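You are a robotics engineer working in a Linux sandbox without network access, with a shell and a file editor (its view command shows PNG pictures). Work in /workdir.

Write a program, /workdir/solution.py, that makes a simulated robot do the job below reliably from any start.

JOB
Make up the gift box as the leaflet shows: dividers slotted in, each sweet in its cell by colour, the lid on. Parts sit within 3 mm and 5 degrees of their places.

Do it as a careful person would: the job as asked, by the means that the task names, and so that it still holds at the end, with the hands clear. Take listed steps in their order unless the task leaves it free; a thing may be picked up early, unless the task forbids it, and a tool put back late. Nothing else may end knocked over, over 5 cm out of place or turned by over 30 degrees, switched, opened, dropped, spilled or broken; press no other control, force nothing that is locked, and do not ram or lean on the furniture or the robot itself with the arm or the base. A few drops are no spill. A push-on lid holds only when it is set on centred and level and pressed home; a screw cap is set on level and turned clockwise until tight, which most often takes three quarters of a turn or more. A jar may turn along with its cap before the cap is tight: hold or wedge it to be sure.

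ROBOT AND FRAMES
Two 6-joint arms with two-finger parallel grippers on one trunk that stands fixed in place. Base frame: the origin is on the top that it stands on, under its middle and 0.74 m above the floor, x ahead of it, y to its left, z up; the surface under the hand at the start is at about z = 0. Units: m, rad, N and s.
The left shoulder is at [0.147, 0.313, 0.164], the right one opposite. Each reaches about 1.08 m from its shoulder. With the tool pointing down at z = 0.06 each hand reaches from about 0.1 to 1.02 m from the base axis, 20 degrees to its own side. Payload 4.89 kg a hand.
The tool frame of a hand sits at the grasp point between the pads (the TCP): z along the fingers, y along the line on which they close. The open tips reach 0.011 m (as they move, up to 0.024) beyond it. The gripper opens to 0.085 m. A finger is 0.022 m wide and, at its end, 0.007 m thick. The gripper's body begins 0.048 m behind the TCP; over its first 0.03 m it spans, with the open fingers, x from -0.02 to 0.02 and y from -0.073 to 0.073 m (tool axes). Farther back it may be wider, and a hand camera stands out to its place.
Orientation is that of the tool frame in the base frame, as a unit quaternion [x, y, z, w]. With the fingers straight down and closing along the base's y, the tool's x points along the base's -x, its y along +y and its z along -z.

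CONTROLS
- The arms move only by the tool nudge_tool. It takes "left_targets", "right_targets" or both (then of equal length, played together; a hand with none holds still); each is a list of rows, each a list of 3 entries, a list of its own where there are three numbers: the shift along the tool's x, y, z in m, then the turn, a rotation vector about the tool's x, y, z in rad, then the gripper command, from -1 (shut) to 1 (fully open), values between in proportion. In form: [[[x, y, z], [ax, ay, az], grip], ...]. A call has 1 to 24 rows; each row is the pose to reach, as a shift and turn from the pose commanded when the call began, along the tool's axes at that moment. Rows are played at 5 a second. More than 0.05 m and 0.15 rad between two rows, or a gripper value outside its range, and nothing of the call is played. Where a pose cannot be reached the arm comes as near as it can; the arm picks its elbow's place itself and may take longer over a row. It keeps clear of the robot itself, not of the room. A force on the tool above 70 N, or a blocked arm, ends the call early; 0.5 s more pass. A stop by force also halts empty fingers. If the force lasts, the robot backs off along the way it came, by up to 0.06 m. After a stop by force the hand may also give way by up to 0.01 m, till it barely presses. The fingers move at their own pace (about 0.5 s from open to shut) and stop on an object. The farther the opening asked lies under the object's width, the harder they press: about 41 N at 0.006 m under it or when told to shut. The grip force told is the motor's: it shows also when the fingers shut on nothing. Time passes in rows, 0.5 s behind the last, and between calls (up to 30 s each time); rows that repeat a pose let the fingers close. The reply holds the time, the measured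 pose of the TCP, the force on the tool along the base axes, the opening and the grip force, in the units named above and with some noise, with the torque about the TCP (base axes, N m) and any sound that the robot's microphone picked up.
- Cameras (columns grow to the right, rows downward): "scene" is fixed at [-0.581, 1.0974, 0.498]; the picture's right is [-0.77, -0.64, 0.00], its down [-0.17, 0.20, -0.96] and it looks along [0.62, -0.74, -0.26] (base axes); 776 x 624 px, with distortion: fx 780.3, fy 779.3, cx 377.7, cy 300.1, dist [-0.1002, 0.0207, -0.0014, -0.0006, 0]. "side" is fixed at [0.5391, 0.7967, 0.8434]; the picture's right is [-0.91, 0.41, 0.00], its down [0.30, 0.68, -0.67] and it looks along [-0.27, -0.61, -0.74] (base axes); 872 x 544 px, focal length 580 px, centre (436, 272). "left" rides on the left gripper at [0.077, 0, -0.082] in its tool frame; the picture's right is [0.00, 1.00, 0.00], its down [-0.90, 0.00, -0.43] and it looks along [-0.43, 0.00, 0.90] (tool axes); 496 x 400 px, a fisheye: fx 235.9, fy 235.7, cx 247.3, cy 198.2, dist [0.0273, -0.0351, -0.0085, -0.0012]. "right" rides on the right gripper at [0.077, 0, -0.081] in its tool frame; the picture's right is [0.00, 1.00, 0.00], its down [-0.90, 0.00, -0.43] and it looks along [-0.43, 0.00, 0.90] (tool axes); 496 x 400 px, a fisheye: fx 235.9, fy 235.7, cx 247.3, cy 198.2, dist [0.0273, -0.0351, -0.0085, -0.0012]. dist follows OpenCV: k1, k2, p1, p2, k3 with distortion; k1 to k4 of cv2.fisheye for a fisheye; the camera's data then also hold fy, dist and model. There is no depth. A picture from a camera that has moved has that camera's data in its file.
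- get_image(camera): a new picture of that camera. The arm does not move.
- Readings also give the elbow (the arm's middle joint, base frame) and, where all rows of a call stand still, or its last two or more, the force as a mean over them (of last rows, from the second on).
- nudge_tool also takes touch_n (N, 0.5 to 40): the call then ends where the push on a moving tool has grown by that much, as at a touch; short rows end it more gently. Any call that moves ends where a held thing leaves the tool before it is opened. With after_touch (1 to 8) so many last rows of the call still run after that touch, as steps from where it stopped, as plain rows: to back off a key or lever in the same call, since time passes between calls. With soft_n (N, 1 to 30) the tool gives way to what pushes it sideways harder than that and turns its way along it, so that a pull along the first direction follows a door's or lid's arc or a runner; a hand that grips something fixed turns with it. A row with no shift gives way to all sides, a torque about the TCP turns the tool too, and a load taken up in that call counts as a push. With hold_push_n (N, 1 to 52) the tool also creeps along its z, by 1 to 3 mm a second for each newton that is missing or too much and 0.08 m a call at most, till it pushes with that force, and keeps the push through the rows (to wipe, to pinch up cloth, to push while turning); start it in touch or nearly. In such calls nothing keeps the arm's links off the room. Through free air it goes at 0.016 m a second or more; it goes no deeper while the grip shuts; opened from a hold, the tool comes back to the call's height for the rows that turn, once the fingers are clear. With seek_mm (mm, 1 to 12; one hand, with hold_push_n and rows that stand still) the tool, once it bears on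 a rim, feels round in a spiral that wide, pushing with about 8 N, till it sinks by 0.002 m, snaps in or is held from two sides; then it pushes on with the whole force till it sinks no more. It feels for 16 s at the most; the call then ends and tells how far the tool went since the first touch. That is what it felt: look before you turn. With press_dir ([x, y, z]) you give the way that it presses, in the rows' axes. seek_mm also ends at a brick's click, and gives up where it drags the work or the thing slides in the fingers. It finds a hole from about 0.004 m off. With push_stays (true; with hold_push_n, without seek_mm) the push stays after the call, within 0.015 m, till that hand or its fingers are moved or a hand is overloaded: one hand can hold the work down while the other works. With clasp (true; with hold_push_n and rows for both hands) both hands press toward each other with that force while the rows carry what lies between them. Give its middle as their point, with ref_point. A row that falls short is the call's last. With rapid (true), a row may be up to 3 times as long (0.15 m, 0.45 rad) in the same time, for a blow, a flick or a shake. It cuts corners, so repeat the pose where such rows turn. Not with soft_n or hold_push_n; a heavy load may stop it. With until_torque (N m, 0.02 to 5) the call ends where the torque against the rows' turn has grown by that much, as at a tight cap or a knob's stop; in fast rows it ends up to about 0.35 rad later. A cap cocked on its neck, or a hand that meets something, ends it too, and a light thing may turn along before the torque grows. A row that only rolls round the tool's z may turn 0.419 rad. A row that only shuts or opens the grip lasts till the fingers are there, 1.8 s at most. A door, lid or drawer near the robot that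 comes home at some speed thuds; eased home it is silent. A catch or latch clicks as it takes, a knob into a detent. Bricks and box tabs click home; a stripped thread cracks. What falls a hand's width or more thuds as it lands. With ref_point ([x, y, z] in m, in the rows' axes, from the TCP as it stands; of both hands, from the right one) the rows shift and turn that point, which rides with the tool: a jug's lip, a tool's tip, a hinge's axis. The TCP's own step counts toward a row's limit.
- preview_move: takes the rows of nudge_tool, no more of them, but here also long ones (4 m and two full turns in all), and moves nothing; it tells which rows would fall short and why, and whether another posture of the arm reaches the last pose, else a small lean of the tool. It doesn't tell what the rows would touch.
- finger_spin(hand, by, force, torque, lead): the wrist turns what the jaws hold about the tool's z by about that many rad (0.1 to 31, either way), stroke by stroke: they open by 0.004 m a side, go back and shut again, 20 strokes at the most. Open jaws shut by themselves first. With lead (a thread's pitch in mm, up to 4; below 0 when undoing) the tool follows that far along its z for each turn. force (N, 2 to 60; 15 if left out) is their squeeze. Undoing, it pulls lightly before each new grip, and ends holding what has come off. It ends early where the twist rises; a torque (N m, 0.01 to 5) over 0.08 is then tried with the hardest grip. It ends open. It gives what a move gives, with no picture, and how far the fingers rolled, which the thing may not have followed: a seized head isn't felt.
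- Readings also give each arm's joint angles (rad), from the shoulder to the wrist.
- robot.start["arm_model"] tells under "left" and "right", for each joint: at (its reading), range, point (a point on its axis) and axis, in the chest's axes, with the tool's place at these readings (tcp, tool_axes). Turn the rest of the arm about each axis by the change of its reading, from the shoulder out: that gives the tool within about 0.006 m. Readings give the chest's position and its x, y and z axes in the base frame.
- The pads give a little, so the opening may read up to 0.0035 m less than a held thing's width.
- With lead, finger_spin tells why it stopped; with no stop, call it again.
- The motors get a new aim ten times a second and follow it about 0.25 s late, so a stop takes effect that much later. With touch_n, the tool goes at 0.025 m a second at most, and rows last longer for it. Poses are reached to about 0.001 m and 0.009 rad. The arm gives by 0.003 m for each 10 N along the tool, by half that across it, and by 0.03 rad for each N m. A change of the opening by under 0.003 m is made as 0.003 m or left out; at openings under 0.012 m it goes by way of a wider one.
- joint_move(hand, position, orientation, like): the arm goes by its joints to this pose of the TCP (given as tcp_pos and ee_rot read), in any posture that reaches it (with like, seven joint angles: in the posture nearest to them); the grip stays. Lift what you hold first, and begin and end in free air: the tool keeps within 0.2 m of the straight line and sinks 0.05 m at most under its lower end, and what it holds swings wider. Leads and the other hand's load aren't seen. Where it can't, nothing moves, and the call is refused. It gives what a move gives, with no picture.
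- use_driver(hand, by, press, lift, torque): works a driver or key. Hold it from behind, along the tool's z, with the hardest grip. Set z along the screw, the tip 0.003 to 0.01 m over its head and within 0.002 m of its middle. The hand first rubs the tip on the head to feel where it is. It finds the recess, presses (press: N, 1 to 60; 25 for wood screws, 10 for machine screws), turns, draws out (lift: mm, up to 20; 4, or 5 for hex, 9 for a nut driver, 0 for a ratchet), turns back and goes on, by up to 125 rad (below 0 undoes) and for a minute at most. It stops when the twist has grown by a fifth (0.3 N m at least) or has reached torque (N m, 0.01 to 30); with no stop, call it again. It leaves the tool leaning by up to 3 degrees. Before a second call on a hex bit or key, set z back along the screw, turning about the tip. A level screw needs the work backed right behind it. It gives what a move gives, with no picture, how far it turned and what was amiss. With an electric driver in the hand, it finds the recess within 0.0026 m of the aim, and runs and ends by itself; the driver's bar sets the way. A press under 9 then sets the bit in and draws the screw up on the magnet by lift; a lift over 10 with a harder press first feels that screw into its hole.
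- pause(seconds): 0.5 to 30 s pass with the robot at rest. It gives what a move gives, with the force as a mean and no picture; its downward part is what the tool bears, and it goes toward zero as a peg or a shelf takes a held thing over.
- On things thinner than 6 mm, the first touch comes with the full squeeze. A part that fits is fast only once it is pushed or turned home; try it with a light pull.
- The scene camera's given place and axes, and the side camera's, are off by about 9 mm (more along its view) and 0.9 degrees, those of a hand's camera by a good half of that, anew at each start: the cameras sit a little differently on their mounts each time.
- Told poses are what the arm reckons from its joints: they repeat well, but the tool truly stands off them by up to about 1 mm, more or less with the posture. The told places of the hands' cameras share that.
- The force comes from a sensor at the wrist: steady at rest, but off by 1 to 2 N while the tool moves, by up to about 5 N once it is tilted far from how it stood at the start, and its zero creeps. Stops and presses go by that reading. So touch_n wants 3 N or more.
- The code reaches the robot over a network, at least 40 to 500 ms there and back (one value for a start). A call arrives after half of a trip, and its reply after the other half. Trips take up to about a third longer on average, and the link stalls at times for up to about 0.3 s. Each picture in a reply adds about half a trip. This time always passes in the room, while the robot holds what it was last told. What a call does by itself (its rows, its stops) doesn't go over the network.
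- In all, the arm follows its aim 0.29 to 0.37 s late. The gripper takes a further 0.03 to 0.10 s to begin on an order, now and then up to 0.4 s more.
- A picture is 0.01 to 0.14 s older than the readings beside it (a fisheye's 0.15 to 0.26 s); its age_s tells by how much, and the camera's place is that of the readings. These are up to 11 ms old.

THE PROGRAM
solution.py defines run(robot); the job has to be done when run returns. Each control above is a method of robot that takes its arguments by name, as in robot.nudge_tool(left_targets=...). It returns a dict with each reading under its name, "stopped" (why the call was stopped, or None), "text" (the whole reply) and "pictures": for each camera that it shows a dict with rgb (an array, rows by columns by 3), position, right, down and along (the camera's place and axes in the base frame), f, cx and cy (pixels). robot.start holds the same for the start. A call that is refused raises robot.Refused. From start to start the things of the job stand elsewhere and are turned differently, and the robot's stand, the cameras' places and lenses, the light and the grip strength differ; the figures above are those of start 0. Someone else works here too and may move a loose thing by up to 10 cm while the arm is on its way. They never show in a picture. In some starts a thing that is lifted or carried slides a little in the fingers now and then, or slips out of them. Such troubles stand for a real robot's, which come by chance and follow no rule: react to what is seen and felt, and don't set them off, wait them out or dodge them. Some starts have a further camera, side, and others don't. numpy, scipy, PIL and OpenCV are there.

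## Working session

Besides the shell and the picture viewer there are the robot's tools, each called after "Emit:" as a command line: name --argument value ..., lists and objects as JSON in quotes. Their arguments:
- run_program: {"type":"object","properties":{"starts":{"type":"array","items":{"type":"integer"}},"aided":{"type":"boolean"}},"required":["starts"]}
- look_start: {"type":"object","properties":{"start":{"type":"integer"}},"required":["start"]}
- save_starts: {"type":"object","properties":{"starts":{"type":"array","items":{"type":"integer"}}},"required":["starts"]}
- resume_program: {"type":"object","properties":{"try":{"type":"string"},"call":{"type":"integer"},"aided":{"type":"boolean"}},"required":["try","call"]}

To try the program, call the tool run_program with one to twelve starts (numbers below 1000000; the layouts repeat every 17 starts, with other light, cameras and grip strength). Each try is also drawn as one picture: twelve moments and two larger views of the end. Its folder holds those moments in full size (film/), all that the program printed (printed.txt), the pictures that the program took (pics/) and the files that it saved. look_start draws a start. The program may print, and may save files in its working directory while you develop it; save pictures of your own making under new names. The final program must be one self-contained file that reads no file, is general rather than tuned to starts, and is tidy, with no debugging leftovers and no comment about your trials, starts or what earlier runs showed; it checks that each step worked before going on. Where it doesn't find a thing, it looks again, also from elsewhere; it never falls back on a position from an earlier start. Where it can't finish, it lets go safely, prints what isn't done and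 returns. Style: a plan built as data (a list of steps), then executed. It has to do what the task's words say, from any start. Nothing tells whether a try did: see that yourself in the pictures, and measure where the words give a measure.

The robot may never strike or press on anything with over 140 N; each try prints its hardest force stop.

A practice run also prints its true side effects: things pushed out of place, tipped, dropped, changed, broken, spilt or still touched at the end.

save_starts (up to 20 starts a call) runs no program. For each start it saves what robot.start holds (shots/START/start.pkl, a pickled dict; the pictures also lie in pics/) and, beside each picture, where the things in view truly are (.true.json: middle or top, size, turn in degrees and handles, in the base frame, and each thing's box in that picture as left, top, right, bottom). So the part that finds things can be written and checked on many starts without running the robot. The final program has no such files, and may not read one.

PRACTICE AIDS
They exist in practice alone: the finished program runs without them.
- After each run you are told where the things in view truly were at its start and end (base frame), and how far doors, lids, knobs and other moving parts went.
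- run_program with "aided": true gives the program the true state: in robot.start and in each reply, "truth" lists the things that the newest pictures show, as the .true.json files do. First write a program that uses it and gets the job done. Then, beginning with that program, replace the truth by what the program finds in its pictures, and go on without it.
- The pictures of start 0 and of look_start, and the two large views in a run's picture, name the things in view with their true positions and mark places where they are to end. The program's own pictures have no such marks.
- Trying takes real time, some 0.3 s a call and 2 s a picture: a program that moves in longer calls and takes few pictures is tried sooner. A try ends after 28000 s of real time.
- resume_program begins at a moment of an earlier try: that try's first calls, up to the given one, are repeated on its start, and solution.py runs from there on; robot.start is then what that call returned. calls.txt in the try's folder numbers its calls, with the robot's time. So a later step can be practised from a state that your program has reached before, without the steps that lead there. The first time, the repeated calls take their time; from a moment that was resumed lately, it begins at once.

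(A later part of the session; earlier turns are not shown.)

View /workdir/v/a.png

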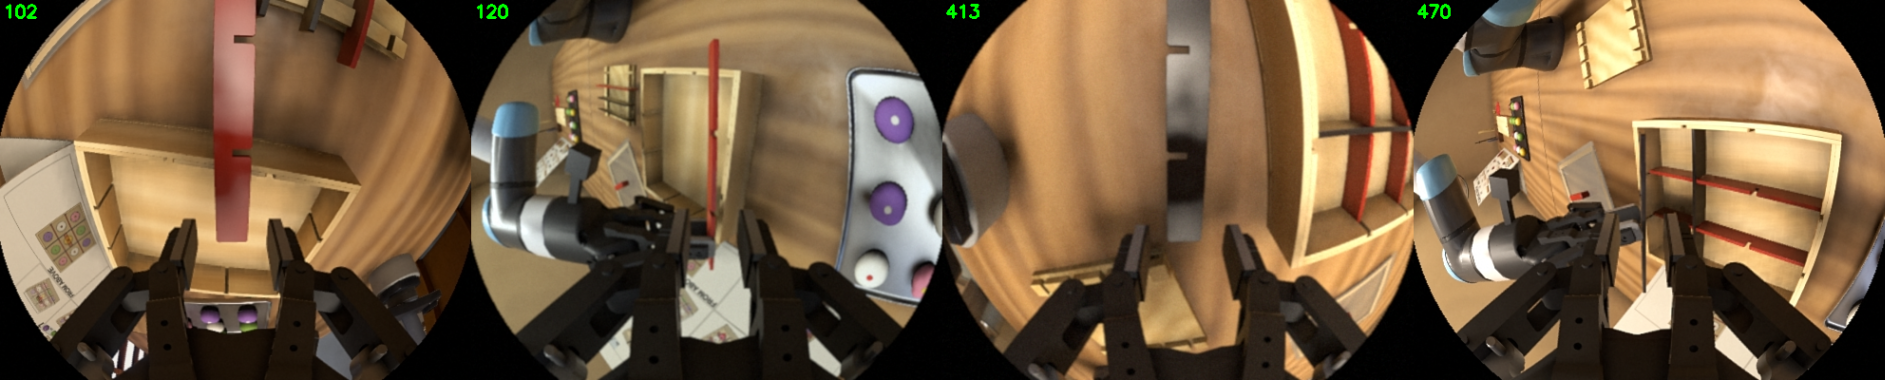

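```bash
cd /workdir && wc -l src/*.py && cat src/a_head.py src/m_hand.py
```

```text
  155 src/a_head.py
  217 src/b_view.py
  157 src/c_box.py
  137 src/c_stray.py
   67 src/d_sweets.py
   95 src/e_tumbled.py
  250 src/m_hand.py
 1078 total
"""Makes up the gift box as its leaflet shows: dividers, sweets, lid."""
from dataclasses import dataclass, replace
from functools import partial
from itertools import permutations, product

import cv2
import numpy as np
from scipy.ndimage import map_coordinates
from scipy.spatial.transform import Rotation

# Sizes of the parts, in m. A part's x is its long side, its z points up.
BOX_HALF = np.array([0.111, 0.099])
BOX_INNER = np.array([0.103, 0.091])
BOX_RIM = 0.046
BOX_FLOOR = 0.006
GROOVE = np.array([0.035, 0.031])
CELL = 2 * GROOVE
DIVIDER_HALF = {"long": 0.106, "short": 0.094}
DIVIDER_HEIGHT = 0.024
DIVIDER_THICK = 0.004
RACK_FLOOR = 0.008
PLUG_HALF = np.array([0.1025, 0.0905])
PLUG_WIDTH = 0.01
PLUG_DEPTH = 0.006
LID_TOP = 0.009
HANDLE_HALF = np.array([0.034, 0.007])
HANDLE_TOP = 0.031
SWEET_HEIGHT = 0.031
SWEET_WIDTH = 0.04
TRAY_FLOOR = 0.004

AXES = np.eye(3)
UP = AXES[2]


# ---------------------------------------------------------------- geometry

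def wrap(angle, period=2 * np.pi):
    return (angle + period / 2) % period - period / 2


def turn(vector):
    return Rotation.from_rotvec(vector).as_matrix()


def turn_vector(matrix):
    return Rotation.from_matrix(matrix).as_rotvec()


def continued(vector, last):
    """The rotation vector of the same turn that lies nearest to the last one."""
    other = vector * (1 - 2 * np.pi / max(np.linalg.norm(vector), 1e-9))
    return min((vector, other), key=lambda each: np.linalg.norm(each - last))


def apart(one, other):
    """The distance of two points, seen from above."""
    return float(np.hypot(one[0] - other[0], one[1] - other[1]))


def heading(yaw):
    return np.array([np.cos(yaw), np.sin(yaw), 0.0])


@dataclass(frozen=True)
class Frame:
    """A place and three axes."""
    pos: np.ndarray
    rot: np.ndarray

    @staticmethod
    def flat(x, y, yaw, z=0.0):
        return Frame(np.array([x, y, z], float), turn(yaw * UP))

    @property
    def yaw(self):
        return np.arctan2(self.rot[1, 0], self.rot[0, 0])

    def at_height(self, z):
        return replace(self, pos=np.array([self.pos[0], self.pos[1], z]))

    def facing(self, yaw):
        """The same place of a part that looks alike from both ends, with its x nearest to that yaw."""
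        return self if np.cos(self.yaw - yaw) > 0 else self @ Frame.flat(0, 0, np.pi)

    def to_world(self, points):
        return np.asarray(points) @ self.rot.T + self.pos

    def to_local(self, points):
        return (np.asarray(points) - self.pos) @ self.rot

    def __matmul__(self, other):
        return Frame(self.to_world(other.pos), self.rot @ other.rot)

    def inverse(self):
        return Frame(-self.pos @ self.rot, self.rot.T)

    def moved(self, step):
        """Shifted by step[:3] and turned by step[3:6], along its own axes."""
        return Frame(self.to_world(step[:3]), self.rot @ turn(step[3:6]))


DOWNWARD = np.diag([-1.0, 1.0, -1.0])


@dataclass(frozen=True)
class Pose:
    """A tool pose. The fingers point down, leaning by `lean` toward the heading `yaw` and by `roll` to the
    left of it. The hand's camera lies on the side opposite that heading. The yaw is not wrapped."""
    pos: np.ndarray
    yaw: float
    lean: float = 0.0
    roll: float = 0.0

    @staticmethod
    def of(frame, rough_yaw):
        yaw, pitch, roll = Rotation.from_matrix(frame.rot @ DOWNWARD).as_euler("ZYX")
        return Pose(frame.pos, rough_yaw + wrap(yaw - rough_yaw), -pitch, roll)

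    @property
    def angles(self):
        return np.array([self.yaw, self.lean, self.roll])

    @property
    def frame(self):
        return Frame(self.pos, Rotation.from_euler("ZYX", self.angles * [1, -1, 1]).as_matrix() @ DOWNWARD)

    @property
    def fingers(self):
        return self.frame.rot[:, 2]

    def shifted(self, step):
        return replace(self, pos=self.pos + step)

    def backed(self, distance):
        return self.shifted(-distance * self.fingers)

    def at_height(self, z):
        return replace(self, pos=np.array([self.pos[0], self.pos[1], z]))


def spot(x, y, z, yaw=0.0, lean=0.0):
    return Pose(np.array([x, y, z], float), yaw, lean)


@dataclass
class Block:
    """An obstacle: a cuboid about a frame, grown by `rounding` on all sides."""
    frame: Frame
    half: tuple
    rounding: float = 0.0

    def distance(self, points):
        outside = np.maximum(np.abs(self.frame.to_local(points)) - self.half, 0)
        return np.linalg.norm(outside, axis=1).min() - self.rounding


# ---------------------------------------------------------------- the hands

FULL_OPENING = 0.085
WRIST_LENGTH = 0.242
TRAVEL_HEIGHT = 0.11
REST_HEIGHT = 0.33
ELBOW_ROOM = 0.31


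class Trouble(Exception):
    """A step did not go as it should."""


@dataclass
class Load:
    """What a hand holds: the part's frame in the tool's, and the pose at which to put it back."""
    held: Frame
    origin: Pose


def hand_points(pose, opening):
    """Points on the outside of the fingers, the gripper's body and the camera."""
    tip, pad = tip_reach(opening), opening / 2
    rows = [(0.011, pad, tip), (0.011, pad + 0.007, tip), (0.011, pad + 0.007, tip - 0.025),
            (0.008, pad + 0.012, tip - 0.011), (0.008, pad + 0.012, tip - 0.03), (0.02, pad + 0.012, tip - 0.045),
            (0.014, pad + 0.032, tip - 0.047), (0.02, 0.01, -0.048), (0.04, 0.02, -0.078)]
    points = [(x, side * y, z) for half, y, z in rows for side in (1, -1) for x in np.linspace(-half, half, 7)]
    return pose.frame.to_world(points + [(x, y, -0.075) for x in (0.06, 0.08, 0.1) for y in (-0.02, 0, 0.02)])


def room(pose, opening, blocks):
    """How far the hand would be from the nearest of the blocks."""
    points = hand_points(pose, opening)
    return min(block.distance(points) for block in blocks)


def clear_of_back(pose):
    """Whether a leaning wrist stays in front of the leaflet and the wall behind the work."""
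    x, _, z = pose.backed(WRIST_LENGTH).pos
    return x < max(pose.pos[0] + 0.02, 0.44 + 0.25 * z)


class Hand:
    def __init__(self, robot, side):
        self.robot, self.side = robot, side
        self.sign = 1 if side == "left" else -1
        self.base = np.array(robot.start["arm_model"][side]["point"][0]) * [1, 1, 0]
        self.rest = spot(0.38, self.sign * 0.55, REST_HEIGHT)
        self.asked_opening = FULL_OPENING
        self.load = None
        self._read(robot.start)
        self.free_force = self.force
        self.camera = Camera(robot.start["pictures"][side], self.tool)

    # ------------------------------------------------------------ readings

    def _read(self, reply):
        def reading(name):
            return np.array(reply[f"{self.side}_{name}"], float)

        self.tool = Frame(reading("tcp_pos"), Rotation.from_quat(reading("ee_rot")).as_matrix())
        self.force = reading("mean force" if f"{self.side}_mean force" in reply else "wrist_force")[2]
        self.torque = reading("torque")
        self.opening, self.squeeze = float(reading("width")), float(reading("grip_force"))
        self.stopped = reply["stopped"]
        joints = reading("joint angles")
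        self.pose = Pose.of(self.tool, self.sign * (joints[6] - joints[0]))

    def wait(self):
        self._read(self.robot.pause(seconds=0.6))

    def tare(self):
        self.wait()
        self.free_force = self.force

    @property
    def push(self):
        """How hard the tool presses down."""
        return self.force - self.free_force

    @property
    def gripping(self):
        return self.squeeze > 0.5 and self.opening > 0.002

    def look(self):
        picture = self.robot.get_image(camera=self.side)["pictures"][self.side]
        return View(picture, self.camera, self.tool.pos, self.opening)

    def off(self, pose):
        """How far the tool, or a point beside it, is from where it would be at that pose."""
        return np.linalg.norm([*(pose.pos - self.pose.pos), *((pose.angles - self.pose.angles) * [0.1, 0.1, 0.03])])

    # ------------------------------------------------------------ planning

    def neutral_yaw(self, pos):
        """The yaw at which the last joint stands in the middle of its range."""
        x, y = (pos - self.base)[:2]
        return np.arctan2(y, x) + self.sign * np.arcsin(min(1.0, 0.134 / np.hypot(x, y)))

    def easy_yaw(self, pos, yaw, period=np.pi):
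        neutral = self.neutral_yaw(pos)
        return neutral + wrap(yaw - neutral, period)

    def pose_for(self, tool):
        pose = Pose.of(tool, 0)
        return replace(pose, yaw=self.easy_yaw(pose.pos, pose.yaw, 2 * np.pi))

    def twist(self, pose):
        return abs(pose.yaw - self.neutral_yaw(pose.pos))

    def outward(self, pos):
        return heading(np.arctan2(pos[1] - self.base[1], pos[0] - self.base[0]))

    def viewpoint(self, eye, target):
        """A pose within reach that brings the camera near to `eye`, with the target in the clear part of its picture."""
        eye = np.minimum(eye + max(0.19 - apart(eye, self.base), 0) * self.outward(eye), [0.41, 1, 1])
        x, y, _ = outward = self.outward(eye)
        best = np.clip(np.arctan2((target - eye) @ outward, eye[2] - target[2]) - 0.3, -0.5, 0)
        poses = [spot(0, 0, 0, np.arctan2(y, x), lean) for lean in (best, best - 0.25, best + 0.2, -0.75)]
        return next(filter(self.can_reach, (pose.shifted(eye - (pose.frame @ self.camera.mount).pos)
                                            for pose in poses)), None)

    def _wide(self, pose):
        return pose.shifted(max(ELBOW_ROOM - apart(pose.pos, self.base), 0) * self.outward(pose.pos))

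    def routes(self, goal):
        """Ways to the goal, as lists of poses: over the things on the table and around the arm's own foot.
        An empty hand straightens up to turn, and one that carries something turns well in front of the leaflet."""
        start, end = (pose.at_height(max(pose.pos[2], 0 if self.load else TRAVEL_HEIGHT)) for pose in (self.pose, goal))
        turning = abs(start.yaw - end.yaw) > 0.5
        if apart(start.pos, end.pos) < 0.12 and not turning:
            return [[start, end, goal]]
        first, last = self._wide(start), self._wide(end)
        if self.load and turning:
            x, y, z = (first.pos + last.pos) / 2
            pivots = [(min(x, 0.32), y, z), (0.32, 0, z), (0.32, -0.12 * self.sign, z)]
            middles = [[self._wide(replace(pose, pos=np.array(pivot))) for pose in (first, last)] for pivot in pivots]
        else:
            middles = [[replace(pose, lean=max(pose.lean, -0.3)) for pose in (first, last) if turning]]
        return [[start, first, *middle, last, end, goal] for middle in middles]

    def _path(self, poses, stride, swing):
        path, last = [], self.pose
        for pose in poses:
            steps = max(np.linalg.norm(pose.pos - last.pos) / stride, np.abs(pose.angles - last.angles).sum() / swing)
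            for t in np.linspace(0, 1, int(np.ceil(steps)) + 1)[1:]:
                path.append(Pose(last.pos + t * (pose.pos - last.pos), *(last.angles + t * (pose.angles - last.angles))))
            last = pose
        return path or [last]

    def _row(self, frame, origin):
        grip = float(np.clip(2 * self.asked_opening / FULL_OPENING - 1, -1, 1))
        step = origin.inverse() @ frame
        return [step.pos.tolist(), turn_vector(step.rot).tolist(), grip]

    def _passable(self, poses):
        rows, last = [], np.zeros(3)
        for pose in self._path(poses, 0.4, 0.8):
            shift, turned, grip = self._row(pose.frame, self.tool)
            last = continued(np.array(turned), last)
            rows.append([shift, last.tolist(), grip])
        try:
            return "fall short" not in self.robot.preview_move(**{self.side + "_targets": rows})["text"]
        except self.robot.Refused:
            return False

    def can_reach(self, goal, *further):
        """Whether the arm can travel to the goal and go on through the further poses."""
        return (all(clear_of_back(pose) for pose in (goal, *further))
                and any(self._passable([*route, *further]) for route in self.routes(goal)))

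    def can_pick(self, pose, lift):
        """Whether the arm can come down onto the pose and rise again, with a little to spare."""
        spare = pose.shifted(-0.004 * self.outward(pose.pos))
        return self.twist(pose) < 3.3 and self.can_reach(pose.shifted(lift * UP), spare, spare.shifted(lift * UP))

    # ------------------------------------------------------------ moving

    def _send(self, rows, **options):
        try:
            self._read(self.robot.nudge_tool(**{self.side + "_targets": rows}, **options))
        except self.robot.Refused as refusal:
            raise Trouble(f"the {self.side} hand could not move: {refusal}") from refusal

    def _play(self, rows, **options):
        self._send(rows, **options)
        if self.load and not self.gripping:
            raise Trouble(f"it has slipped out of the {self.side} hand")
        if self.stopped and "as much as was asked" not in self.stopped:
            raise Trouble(f"the {self.side} hand was stopped: {self.stopped}")

    def go(self, *poses, stride=0.03, **options):
        """Moves through the poses on straight lines. False if it ends early, at a touch that was asked for."""
        path, origin = self._path(poses, stride, 0.11), self.tool
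        while path:
            part, path = path[:22], path[22:]
            rows = [self._row(pose.frame, origin) for pose in part]
            self._play(rows + rows[-1:] * (not path), **options)
            if self.stopped:
                return False
            origin = part[-1].frame
        if self.off(poses[-1]) > 0.008:
            raise Trouble(f"the {self.side} hand fell short of {poses[-1].pos.round(3)}")
        return True

    def travel(self, goal):
        *others, last = self.routes(goal)
        self.go(*next(filter(self._passable, others), last))

    def settle(self, pose, tolerance=0.0008):
        """Goes to a pose nearby, and corrects till it is there as exactly as the arm can."""
        for attempt in range(5):
            if self.off(pose) < tolerance + 0.0001 * attempt:
                return
            self.go(pose, stride=0.01)

    def nudge(self, steps):
        """Plays steps (x, y, z, yaw), each along the base's axes and from where the tool stands now."""
        self._play([self._row(Frame(self.tool.pos + step[:3], turn(step[3] * UP) @ self.tool.rot), self.tool)
                    for step in np.asarray(steps, float)])

    def lower(self, depth):
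        self.nudge([(0, 0, -depth, 0)] * 3)

    def rise(self, height):
        self.nudge([(0, 0, height * t * t, 0) for t in np.linspace(0.2, 1, 7)] + [(0, 0, height, 0)])

    def press_down(self, force, lowest, step):
        """Lowers the tool step by step till it presses with that force. False if it gets to `lowest` first."""
        while self.push < force:
            if self.pose.pos[2] < lowest:
                return False
            self.lower(step)
        return True

    def move_fingers(self, opening):
        """False if they were stopped on their way."""
        self.asked_opening = opening
        self._send([self._row(self.tool, self.tool)] * 3)
        return not self.stopped

    def set_opening(self, opening):
        if not any(self.move_fingers(opening) for _ in range(3)):
            raise Trouble(f"the {self.side} fingers were stopped: {self.stopped}")

    def let_go(self, play):
        self.load = None
        self.set_opening(self.opening + play)
```

```bash
cd /workdir && sed -n 1,480p src/job.py
```

```text
sed: can't read src/job.py: No such file or directory
```

```bash
cd /workdir && ls . src && cat build.sh mk.sh && wc -l job.py && sed -n 1,470p job.py
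```

```text
.:
__pycache__
acc.py
base.py
build.sh
calls.py
dev.py
dump.py
ev.py
exp.py
exp2.py
fit0.py
geo.py
held.py
inject.py
j.py
job.py
lib.py
logwrap.py
mk.sh
mkset.py
mont.py
pics
pics.py
resume.py
runs
shots
shownotes.py
solution.py
src
start0
t.py
t2.py
v

src:
a_head.py
b_view.py
c_box.py
c_stray.py
d_sweets.py
e_tumbled.py
m_hand.py
#!/bin/bash
# build.sh MAIN : library + MAIN + logging
cd /workdir; cat src/[a-m]_*.py > lib.py; cat lib.py $1 logwrap.py > solution.py; python3 -m py_compile solution.py
#!/bin/bash
# mk.sh 'python lines' : job + config + injection + logging
cd /workdir; cat src/[a-m]_*.py > lib.py; (cat lib.py job.py; echo; echo "$1"; cat inject.py logwrap.py) > solution.py; python3 -m py_compile solution.py
858 job.py


# ---------------------------------------------------------------- the bench

CARRY_HEIGHT = BOX_RIM + 0.015
WALL = (BOX_HALF + BOX_INNER) / 2
SURVEY_RADIUS = 0.17
FLIPS = [Frame.flat(0, 0, 0), Frame.flat(0, 0, np.pi)]
BOX_AREA = np.array([0.33, -0.03, 0])
BOX_SPOTS = [spot(0.36, -0.03, 0.26, 0, -0.2), spot(0.35, 0.08, 0.24, -0.5, -0.3), spot(0.35, -0.14, 0.24, 0.5, -0.3)]


def line_in_box(kind, offsets, side, z=0.0):
    """A frame in the box that runs as a divider of this kind does, at one of the offsets from the middle."""
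    if kind == "long":
        return Frame.flat(0, side * offsets[1], 0, z)
    return Frame.flat(side * offsets[0], 0, np.pi / 2, z)


def divider_block(kind, frame):
    return Block(frame @ DIVIDER_MIDDLE, divider_half(kind))


def sweet_block(top):
    return Block(Frame.flat(*top[:2], 0, top[2] - SWEET_WIDTH / 2), (0, 0, 0), SWEET_WIDTH / 2)


def swing(way, size, turned=0.0):
    """Steps to and fro, ending where they began."""
    return [(*(t * size * way), t * turned) for t in (0.33, 0.67, 1, 0.5, 0, -0.33, -0.67, -1, -0.5, 0, 0, 0)]


def circle(size):
    return [(*(size * heading(a)), 0) for a in np.arange(13) * np.pi / 6] + [(0, 0, 0, 0)] * 3


class Bench:
    """The two hands, and what is known about the things in front of them."""

    def __init__(self, robot):
        self.left, self.right = Hand(robot, "left"), Hand(robot, "right")
        self.box = None
        self.racked = {}     # kind: frames of dividers in the holder
        self.slotted = []    # kind and frame in the box, of each divider that is in
        self.loose = []      # sweets outside the box
        self.vacated = []    # where the tops of the sweets were that have been taken
        self.filled = {}     # cell: whether its sweet was seen to stand right
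        self.lost = None     # where a part left the hand that is not in its place
        self.bumps = []      # blocks where a finger has met something unseen
        self.surveys = 0

    def other(self, hand):
        return self.left if hand is self.right else self.right

    def use(self, hand):
        """Gives the hand, once the other one is out of its way."""
        other = self.other(hand)
        if other.off(other.rest) > 0.01:
            other.travel(other.rest)
        return hand

    def looks(self, hand, spots):
        """Pictures from those of the spots that the hand can get to."""
        if not hand.load:
            hand.asked_opening = FULL_OPENING
        for pose in spots:
            if hand.can_reach(pose):
                hand.travel(pose)
                yield hand.look()

    def look_around(self, hand, place, offsets):
        """Pictures of a place, with the camera at these offsets from it."""
        self.use(hand).asked_opening, views = FULL_OPENING, []
        for offset in offsets:
            pose = hand.viewpoint(place + offset, place)
            if pose:
                hand.travel(pose)
                views.append(hand.look())
        return views

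    def survey(self, hand, place):
        """Pictures of a place from three sides, which are others each time."""
        self.surveys += 1
        offsets = [0.1 * heading(0.8 * self.surveys + k * 2 * np.pi / 3) + 0.27 * UP for k in range(3)]
        views = self.look_around(hand, place * [1, 1, 0], offsets)
        if len(views) < 2:
            raise Trouble(f"the {hand.side} hand can't get a look at {place[:2].round(2)}")
        if self.in_box(place, 0.05) and not self.track_box(views):
            self.locate_box(hand)
        return views

    def locate_box(self, hand):
        spots = [replace(hand.pose, pos=pose.pos) for pose in BOX_SPOTS] if hand.load else BOX_SPOTS
        for view in self.looks(hand, spots):
            fit = find_box(view, BOX_AREA, 0.25)
            if fit:
                self.box = Frame.flat(*fit.frame.pos[:2], fit.frame.yaw).facing(self.box.yaw if self.box else 0)
                return
        raise Trouble("the box was not found")

    def track_box(self, views):
        """Measures the box anew. False if the pictures don't show it where it was."""
        fit = fit_outline(views, BOX_TOP, self.box)
        note('track', fit.support, fit.weakest, self.box.to_local(fit.frame.pos) * 1000, wrap(fit.frame.yaw - self.box.yaw))
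        if fit.support > 0.55 and fit.weakest > 0.4:
            self.box = fit.frame
        return self.box is fit.frame

    def hover(self, hand, aim):
        """Goes to the pose that `aim` gives for the box where it now is, and gives a picture from there."""
        confirmed = False
        for _ in range(3):
            hand.travel(aim())
            view, before = hand.look(), self.box
            if self.track_box([view]) or confirmed:
                return view
            opening = hand.asked_opening
            self.locate_box(hand)
            hand.asked_opening, confirmed = opening, apart(before.pos, self.box.pos) < 0.004
        raise Trouble("the box is not where it was seen")

    def in_box(self, point, margin=0.0):
        return bool(np.all(np.abs(self.box.to_local(point)[:2]) < BOX_HALF + margin))

    def cell_top(self, cell):
        """Where the top of the sweet in this cell belongs."""
        return self.box.to_world([*(CELL * cell), BOX_FLOOR + SWEET_HEIGHT])

    def walls(self):
        return [Block(self.box @ line_in_box(kind, WALL, side, BOX_RIM / 2), (half, 0.004, BOX_RIM / 2))
                for kind, half in zip(("long", "short"), BOX_HALF) for side in (1, -1)]

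    def dividers(self, *kinds):
        return [divider_block(kind, self.box @ place) for kind, place in self.slotted if kind in kinds]

    def blocks(self):
        """What the hands must not run into."""
        tops = [sweet.top for sweet in self.loose] + [self.cell_top(cell) for cell, done in self.filled.items() if done]
        return self.walls() + self.dividers(*DIVIDER) + [sweet_block(top) for top in tops] + self.bumps

    def over(self, hand, place, height):
        """The pose that holds the hand's load level over `place`, a frame in the box, with its foot at that height."""
        return hand.pose_for(self.box @ place.at_height(height) @ hand.load.held.inverse())

    def level(self, hand, place, height):
        """Comes from that height to press the load onto the box's rim. That sets it level in the
        fingers, and tells how high it is in them."""
        self.hover(hand, lambda: self.over(hand, place, height))
        hand.tare()
        hand.go(self.over(hand, place, BOX_RIM + 0.005), stride=0.003, touch_n=9)
        hand.lower(0)
        if not hand.press_down(8, self.over(hand, place, BOX_RIM - 0.006).pos[2], 0.001):
            raise Trouble("it did not meet the box's rim")
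        part = hand.tool @ hand.load.held
        note('level', (part.pos[2] - BOX_RIM) * 1000, part.rot[2, :2], hand.push)
        hand.load.held = hand.tool.inverse() @ Frame.flat(*part.pos[:2], part.yaw, BOX_RIM)
        hand.rise(0.009)

    def sink(self, hand, place, ledges, gentle, wiggles):
        """Lowers the load from just over the rim to `place`, slowly at the heights `ledges` where it may
        catch. Held up, it plays the wiggles in turn. Gives whether it is home, and the torque felt at the rim."""
        offset = self.over(hand, place, 0).pos[2]
        hand.tare()
        free, loaded, wiggles = [hand.torque], [], list(wiggles)
        while (foot := hand.pose.pos[2] - offset) > place.pos[2] - 0.005:
            above, entering = foot - place.pos[2], foot > BOX_RIM - 0.009
            note('sink', foot * 1000, hand.push, hand.torque)
            if entering:
                (loaded if hand.push > 0.7 else free).append(hand.torque)
            if hand.push < (7 if above < 0.004 else gentle if entering else 3.5):
                near = entering or any(-0.003 < foot - z < 0.006 for z in (*ledges, place.pos[2])) or above < 0
                hand.lower(0.001 if near or hand.push > 1.5 else 0.0035)
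            elif above < 0.002 or not wiggles:
                return above < 0.002, np.mean(loaded or free, 0) - np.mean(free, 0)
            else:
                note('wiggle', len(wiggles))
                hand.nudge(wiggles.pop(0))
        raise Trouble("it met nothing where it should sit")

    def recover(self):
        """After a step has failed: sets down what is held, raises the hands, and forgets what may have moved."""
        self.racked, self.loose = {}, []
        for hand in sorted((self.left, self.right), key=lambda hand: hand.load is not None):
            hand.wait()
            for action in (self._put_back, self._withdraw):
                try:
                    action(hand)
                except Trouble as trouble:
                    print(f"  while recovering: {trouble}")
                    if hand.load and not hand.gripping:
                        self.lost, hand.load = hand.tool.pos, None

    def _put_back(self, hand):
        if hand.load and hand.gripping:
            hand.rise(0.04)
            above = hand.load.origin.at_height(hand.load.origin.pos[2] + CARRY_HEIGHT)
            if hand.can_reach(above):
                hand.travel(above)
            hand.tare()
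            hand.press_down(2.5, 0.02, 0.002)
        if hand.load:
            self.lost, hand.load = hand.tool.pos, None

    @staticmethod
    def _withdraw(hand):
        if hand.pose.pos[2] < TRAVEL_HEIGHT + 0.02 and not hand.load:
            if hand.gripping:
                hand.let_go(0.005 if hand.opening > 0.03 else 0.012)
            hand.go(hand.pose.backed(0.04), stride=0.008)
            hand.go(hand.pose.at_height(max(hand.pose.pos[2], TRAVEL_HEIGHT + 0.03)))


def clear_hands(bench):
    for hand in (bench.right, bench.left):
        hand.go(hand.pose.at_height(REST_HEIGHT if hand.pose.pos[2] > 0.2 else 0.15))
        hand.travel(hand.rest)


def calibrate(bench, side):
    """Measures how the hand's camera sits, by looking at the empty box from several sides."""
    hand = bench.use(getattr(bench, side))
    hand.camera.mount = hand.camera.told
    bench.locate_box(hand)
    yaw = hand.easy_yaw(bench.box.pos, bench.box.yaw, np.pi / 2)
    views = []
    for quarters, height, lean in ((0, 0.09, 0), (-1, 0.09, 0), (0, 0.2, -0.4), (1, 0.12, -0.3)):
        hand.go(Pose(bench.box.pos + height * UP, yaw + quarters * np.pi / 2, lean))
        views.append(hand.look())
    fit = fit_outline(views, EMPTY_BOX, bench.box, reaches=(12, 8, 4, 2.5, 2, 1.5), calibrate=True)
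    note('calib', fit.support, hand.camera.mount.pos)
    if fit.support < 0.8:
        raise Trouble("the pictures of the box do not agree")
    hand.camera.calibrated, bench.box = True, fit.frame


def clamp(hand, part, width):
    """Shuts the fingers on a rigid part, which they turn square to them and pull to their middle."""
    hand.set_opening(0)
    note('clamp', hand.opening, hand.squeeze)
    if not hand.gripping or not width - 0.0035 < hand.opening < width + 0.002:
        raise Trouble("the fingers did not get hold of it")
    held = hand.tool.inverse() @ part
    across = held.rot[:, np.abs(held.rot[1]).argmax()]
    squaring = turn(np.cross(across * np.sign(across[1]), AXES[1]))
    held = Frame(np.zeros(3), squaring) @ held
    return replace(held, pos=held.pos - (held @ DIVIDER_MIDDLE).pos * AXES[1])


def measure_load(hand, view, outline, freedom):
    fit = fit_outline([view], outline, view.tool @ hand.load.held, freedom, (4, 3, 2, 1.5))
    note('held', fit.support, (view.tool @ hand.load.held).to_local(fit.frame.pos) * 1000, wrap(fit.frame.yaw - (view.tool @ hand.load.held).yaw))
    if fit.support > 0.4:
        hand.load.held = view.tool.inverse() @ fit.frame


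# ---------------------------------------------------------------- dividers

RACK_AREA = np.array([0.23, -0.28, 0])
RACK_SPOTS = [spot(0.29, -0.25, 0.26, 0, -0.3), spot(0.38, -0.33, 0.26, 0, -0.3), spot(0.3, -0.2, 0.18, -0.8, -0.1),
              spot(0.38, -0.42, 0.18, 0.3, -0.5)]
MEETING = np.array([0.33, 0.0, 0.1])

# Ways to take a divider, as the tool's lean and its distance from the middle. Leaning lets the arm reach close to
# its own foot. Seated fingers must miss the crossing dividers, and a flat divider's middle is left to the other hand.
CENTRED_GRIPS = [(0, 0), (-0.26, 0), (0.26, 0), (-0.26, 0.008), (-0.5, 0.004), (-0.65, 0)]
GRIPS = {"long": CENTRED_GRIPS + [(-0.26, 0.03), (-0.5, 0.03), (-0.65, 0.03), (-0.78, 0.035), (-0.65, 0.05),
                                  (-0.78, 0.05), (-0.65, 0.07), (-0.78, 0.07), (0, 0.06), (0, -0.06)],
         "short": CENTRED_GRIPS + [(-0.65, 0.012), (-0.78, 0.012), (0, 0.055), (0, -0.055), (-0.4, 0.06)],
         "flat": [(0, along) for along in (0.055, -0.055, 0.07, -0.07, 0.043, -0.043, 0, 0.083, -0.083)]
         + [(lean, along) for lean in (-0.3, -0.55, -0.75) for along in (0.055, 0.07, 0.083, 0)]}


def lies_flat(divider):
    return abs(divider.rot[2, 1]) > abs(divider.rot[2, 2])


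def in_holder(bench, divider):
    return divider.rot[2, 2] > 0.97 and abs(divider.pos[2] - RACK_FLOOR - 0.002) < 0.005 and not bench.in_box(divider.pos)


def sideways(held, along=0.0):
    """The freedom of a divider between the fingers to shift and to swing toward one of them."""
    axis, freedom = np.abs(held.rot[1]).argmax(), np.zeros(6)
    freedom[[0, axis, 6 - axis]] = along, 0.005, 0.04
    return freedom


def racked_divider(bench, kind):
    views = []
    if not bench.racked.get(kind):
        for view in bench.looks(bench.use(bench.right), RACK_SPOTS):
            views.append(view)
            if len(views) > 1:
                bench.racked = {each: [frame for _, frame in find_racked(views[-2:], each, RACK_AREA, 0.25)
                                       if not bench.in_box(frame.pos, 0.01)] for each in DIVIDER}
                if bench.racked[kind]:
                    break
    return (bench.racked[kind].pop(0), [], []) if bench.racked.get(kind) else None


def strays(bench, views, kind, place, radius, least):
    """Frames of the dividers of this kind that are not in their grooves, the clearest first."""
    found = find_strays(views, kind, place, radius, bench.dividers(kind), bench.walls() + bench.dividers(*DIVIDER))
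    return [frame for score, frame in found if score > least]


def fallen_divider(bench, kind, places):
    """A divider that has fallen, the others around it, and pictures of it from both sides and from above."""
    for place in places:
        surveyed, confirmed = bench.survey(bench.right, place), []
        rough = {each: strays(bench, surveyed, each, place, SURVEY_RADIUS, 0.7) for each in DIVIDER}
        for guess in sorted(rough[kind][:3], key=partial(in_holder, bench)):
            middle = (guess @ DIVIDER_MIDDLE).pos
            offsets = [aside * heading(guess.yaw + np.pi / 2) + (0.225 - middle[2]) * UP for aside in (0.11, -0.11, 0)]
            views = (surveyed + bench.look_around(bench.right, middle, offsets))[-4:]
            others = [divider_block(each, frame) for each in rough for frame in rough[each] if frame is not guess]
            note('inspected', kind)
            confirmed += [(divider, others, views) for divider in strays(bench, views, kind, middle, 0.04, 0.88)
                          if apart(divider.pos, guess.pos) < 0.035][:1]
            if confirmed and not in_holder(bench, confirmed[-1][0]):
                return confirmed[-1]
        if confirmed:
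            return confirmed[0]
    return None


def divider_poses(hand, kind, divider):
    """Poses at which the hand could take the divider from above, the best first."""
    sides = [divider @ DIVIDER_MIDDLE @ Frame(np.zeros(3), turn(k * np.pi / 2 * AXES[0])) for k in range(4)]
    top = max(sides, key=lambda side: side.rot[2, 2])
    top = top @ Frame(np.zeros(3), turn(-np.clip(np.arctan2(*top.rot[2, 1:]), -0.15, 0.15) * AXES[0]))
    easy = hand.easy_yaw(top.pos, top.yaw)
    other = easy - np.pi * np.sign(easy - hand.neutral_yaw(top.pos))
    for lean, along in GRIPS["flat" if lies_flat(divider) else kind]:
        grip = spot(along, 0, 0.0245 * np.cos(lean) + 0.004 * abs(lean) - 0.0045, 0, lean)
        for yaw in (easy, other, 2 * easy - other):
            yield Pose.of(top.facing(yaw) @ grip.frame, yaw)


def close_in(hand, kind, divider, pose, back, along=0.0, surveyed=()):
    """Looks at the divider from afar and from the offset `back`, and gives it and the pose to grip it.
    With pictures from other sides, its height and its tilt are measured anew too."""
    grip, views = divider.inverse() @ pose.frame, []
    for last in (False, True):
        views.append(hand.look())
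        if surveyed:
            divider = fit_outline([*surveyed, *views], DIVIDER[kind], divider, ANY_WAY, (5, 3, 2, 1.5)).frame
        fit = fit_outline(views, DIVIDER[kind], divider, sideways(grip.inverse(), along), (5, 3, 2, 1.5))
        note('divider', fit.support, divider.to_local(fit.frame.pos) * 1000, turn_vector(divider.rot.T @ fit.frame.rot))
        if fit.support < 0.4:
            raise Trouble(f"the {kind} divider is not where it was seen")
        divider, pose = fit.frame, Pose.of(fit.frame @ grip, pose.yaw)
        hand.settle(pose.shifted(back), 0.0015 if last else 0.0008)
    return divider, pose


def take_divider(bench, kind):
    """Gives the hand that has taken a divider of this kind."""
    if bench.lost is None:
        found = racked_divider(bench, kind) or fallen_divider(bench, kind, [bench.box.pos, RACK_AREA])
    else:
        found = fallen_divider(bench, kind, [bench.lost, bench.box.pos]) or racked_divider(bench, kind)
    if not found:
        bench.lost = None
        raise Trouble(f"no {kind} divider was found")
    divider, neighbours, surveyed = found
    width = DIVIDER_HEIGHT if lies_flat(divider) else DIVIDER_THICK
    opening, lift = width + 0.018, max(CARRY_HEIGHT - divider.pos[2], 0.04)
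    hand, blocks = bench.use(bench.right), bench.blocks() + neighbours
    poses = sorted(divider_poses(hand, kind, divider), key=lambda pose: -min(room(pose, opening, blocks) // 0.001, 3))
    pose = next((pose for pose in poses if hand.can_pick(pose, lift)), None)
    if not pose:
        raise Trouble(f"the {kind} divider is out of reach")
    note('grip', lies_flat(divider), pose.angles, divider.to_local(pose.pos) * 1000, room(pose, opening, blocks))
    hand.asked_opening = opening
    hand.travel(pose.shifted(lift * UP))
    divider, pose = close_in(hand, kind, divider, pose, 0.03 * UP, 0.003, surveyed)
    hand.tare()
    if hand.go(pose.shifted(0.008 * UP), stride=0.004, touch_n=4):
        hand.lower(0)
        hand.press_down(2, pose.pos[2] + 0.0007, 0.0013)
    note('reached', (hand.pose.pos - pose.pos) * 1000, hand.push)
    bench.bumps.append(Block(hand.tool.moved([0, 0, tip_reach(opening), 0, 0, 0]), (0, opening / 2, 0), 0.02))
    if hand.pose.pos[2] > pose.pos[2] + 0.009:
        raise Trouble(f"something is in the way to the {kind} divider")
    if hand.push > 1.5:
        hand.lower(-0.0022)
    hand.load, bench.bumps = Load(clamp(hand, divider, width), hand.pose), []
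    hand.go(hand.pose.shifted(lift * UP), stride=0.01)
    return hand


def hand_over(bench, giver, kind):
    """Passes the divider to the other hand, which grips it a quarter turn nearer to its top edge."""
    taker, held = bench.other(giver), giver.load.held
    facing = Pose(MEETING, 0, 0, -taker.sign * np.pi / 4)
    middles = [Frame(MEETING, turn(k * np.pi * UP) @ turn((2 * j + 1) * np.pi / 4 * AXES[0]))
               for k in (0, 1) for j in range(4)]
    for middle in sorted(middles, key=lambda middle: middle.rot[:, 2] @ facing.fingers):
        shown = giver.pose_for(middle @ DIVIDER_MIDDLE.inverse() @ held.inverse())
        if shown.fingers[2] < 0 < shown.fingers[1] * taker.sign and giver.can_reach(shown):
            break
    else:
        raise Trouble("the hands can't meet")
    giver.travel(shown)
    divider = giver.tool @ held
    along = giver.pose.backed(0.02).pos[0] - MEETING[0]
    pose = facing.shifted((-1 if along > 0 else 1) * max(0.055 - abs(along), 0) * AXES[0]).backed(0.019)
    width = DIVIDER_THICK if abs(divider.rot[:, 2] @ pose.fingers) > 0.7 else DIVIDER_HEIGHT
    taker.asked_opening = width + 0.022
    taker.travel(pose.backed(0.08))
    divider, pose = close_in(taker, kind, divider, pose, -0.04 * pose.fingers)
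    if not taker.go(pose, stride=0.005, touch_n=5):
        raise Trouble("the hands got in each other's way")
    taken = clamp(taker, divider, width)
    taker.load = Load(taken, Pose(bench.box.pos + 0.04 * UP, taker.easy_yaw(bench.box.pos, bench.box.yaw + 0.7)))
    giver.let_go(0.016)
    giver.go(giver.pose.backed(0.07), stride=0.012)
    return bench.use(taker)


def choose_places(bench, hand, kind, side):
    """The divider's place in its grooves, and a wall to level it on, turned so that the arm reaches both."""
    groove = line_in_box(kind, GROOVE, side, BOX_FLOOR)
    walls = sorted((line_in_box(kind, WALL, each) for each in (side, -side)), key=lambda wall: (bench.box @ wall).pos[0])
    for flip in sorted(FLIPS, key=lambda flip: hand.twist(bench.over(hand, groove @ flip, 0))):
        for wall in walls:
            stops = [(wall, CARRY_HEIGHT), (wall, BOX_RIM), (groove, BOX_RIM), (groove, BOX_FLOOR)]
            if hand.can_reach(*(bench.over(hand, place @ flip, height) for place, height in stops)):
                return groove @ flip, wall @ flip
    raise Trouble("its grooves are out of reach")


def work_into_grooves(bench, hand, kind, place, wall):
    """If one end catches on the rim, the torque tells which, and the next try is farther toward the other end."""
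    ledges = [BOX_FLOOR + DIVIDER_HEIGHT] if kind == "short" else []
    height = max(CARRY_HEIGHT, (hand.tool @ hand.load.held).pos[2])
    for correction in (0.0025, 0.002, 0.0015, 0.0015, 0):
        bench.level(hand, wall, height)
        view = bench.hover(hand, lambda: bench.over(hand, place, BOX_RIM + 0.006))
        measure_load(hand, view, DIVIDER[kind], sideways(hand.load.held))
        hand.settle(bench.over(hand, place, BOX_RIM + 0.003))
        along, across = (bench.box @ place).rot.T[:2]
        wiggles = [swing(across, 0.0015), swing(along, 0.0018), circle(0.002), swing(along, 0.003), swing(across, 0, 0.02)]
        home, torque = bench.sink(hand, place, ledges, 1.6, wiggles)
        note('home', home, (hand.tool @ hand.load.held).pos[2] * 1000, torque @ across)
        if home:
            return
        if abs(torque @ across) > 0.06:
            hand.load.held = hand.load.held @ Frame.flat(-correction * np.sign(torque @ across), 0, 0)
        height = BOX_RIM + 0.032
        hand.go(hand.pose.at_height(bench.over(hand, place, height).pos[2]), stride=0.005)
    raise Trouble("it does not go into its grooves")


def slot_divider(bench, kind, side):
    hand, passes = take_divider(bench, kind), 0
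    while hand.load.held.rot[2, 2] > -0.5:
        if (passes := passes + 1) > 3:
            raise Trouble("it could not be turned upright")
        hand = hand_over(bench, hand, kind)
    place, wall = choose_places(bench, hand, kind, side)
    work_into_grooves(bench, hand, kind, place, wall)
    hand.lower(-0.002)
    hand.let_go(0.012)
    bench.lost = hand.tool.pos
    hand.rise(0.07)
    view = hand.look()
    bench.track_box([view])
    fit = fit_outline([view], DIVIDER[kind], bench.box @ place, (0, 0.002, 0, 0, 0, 0.01), (3, 2, 1.5))
```

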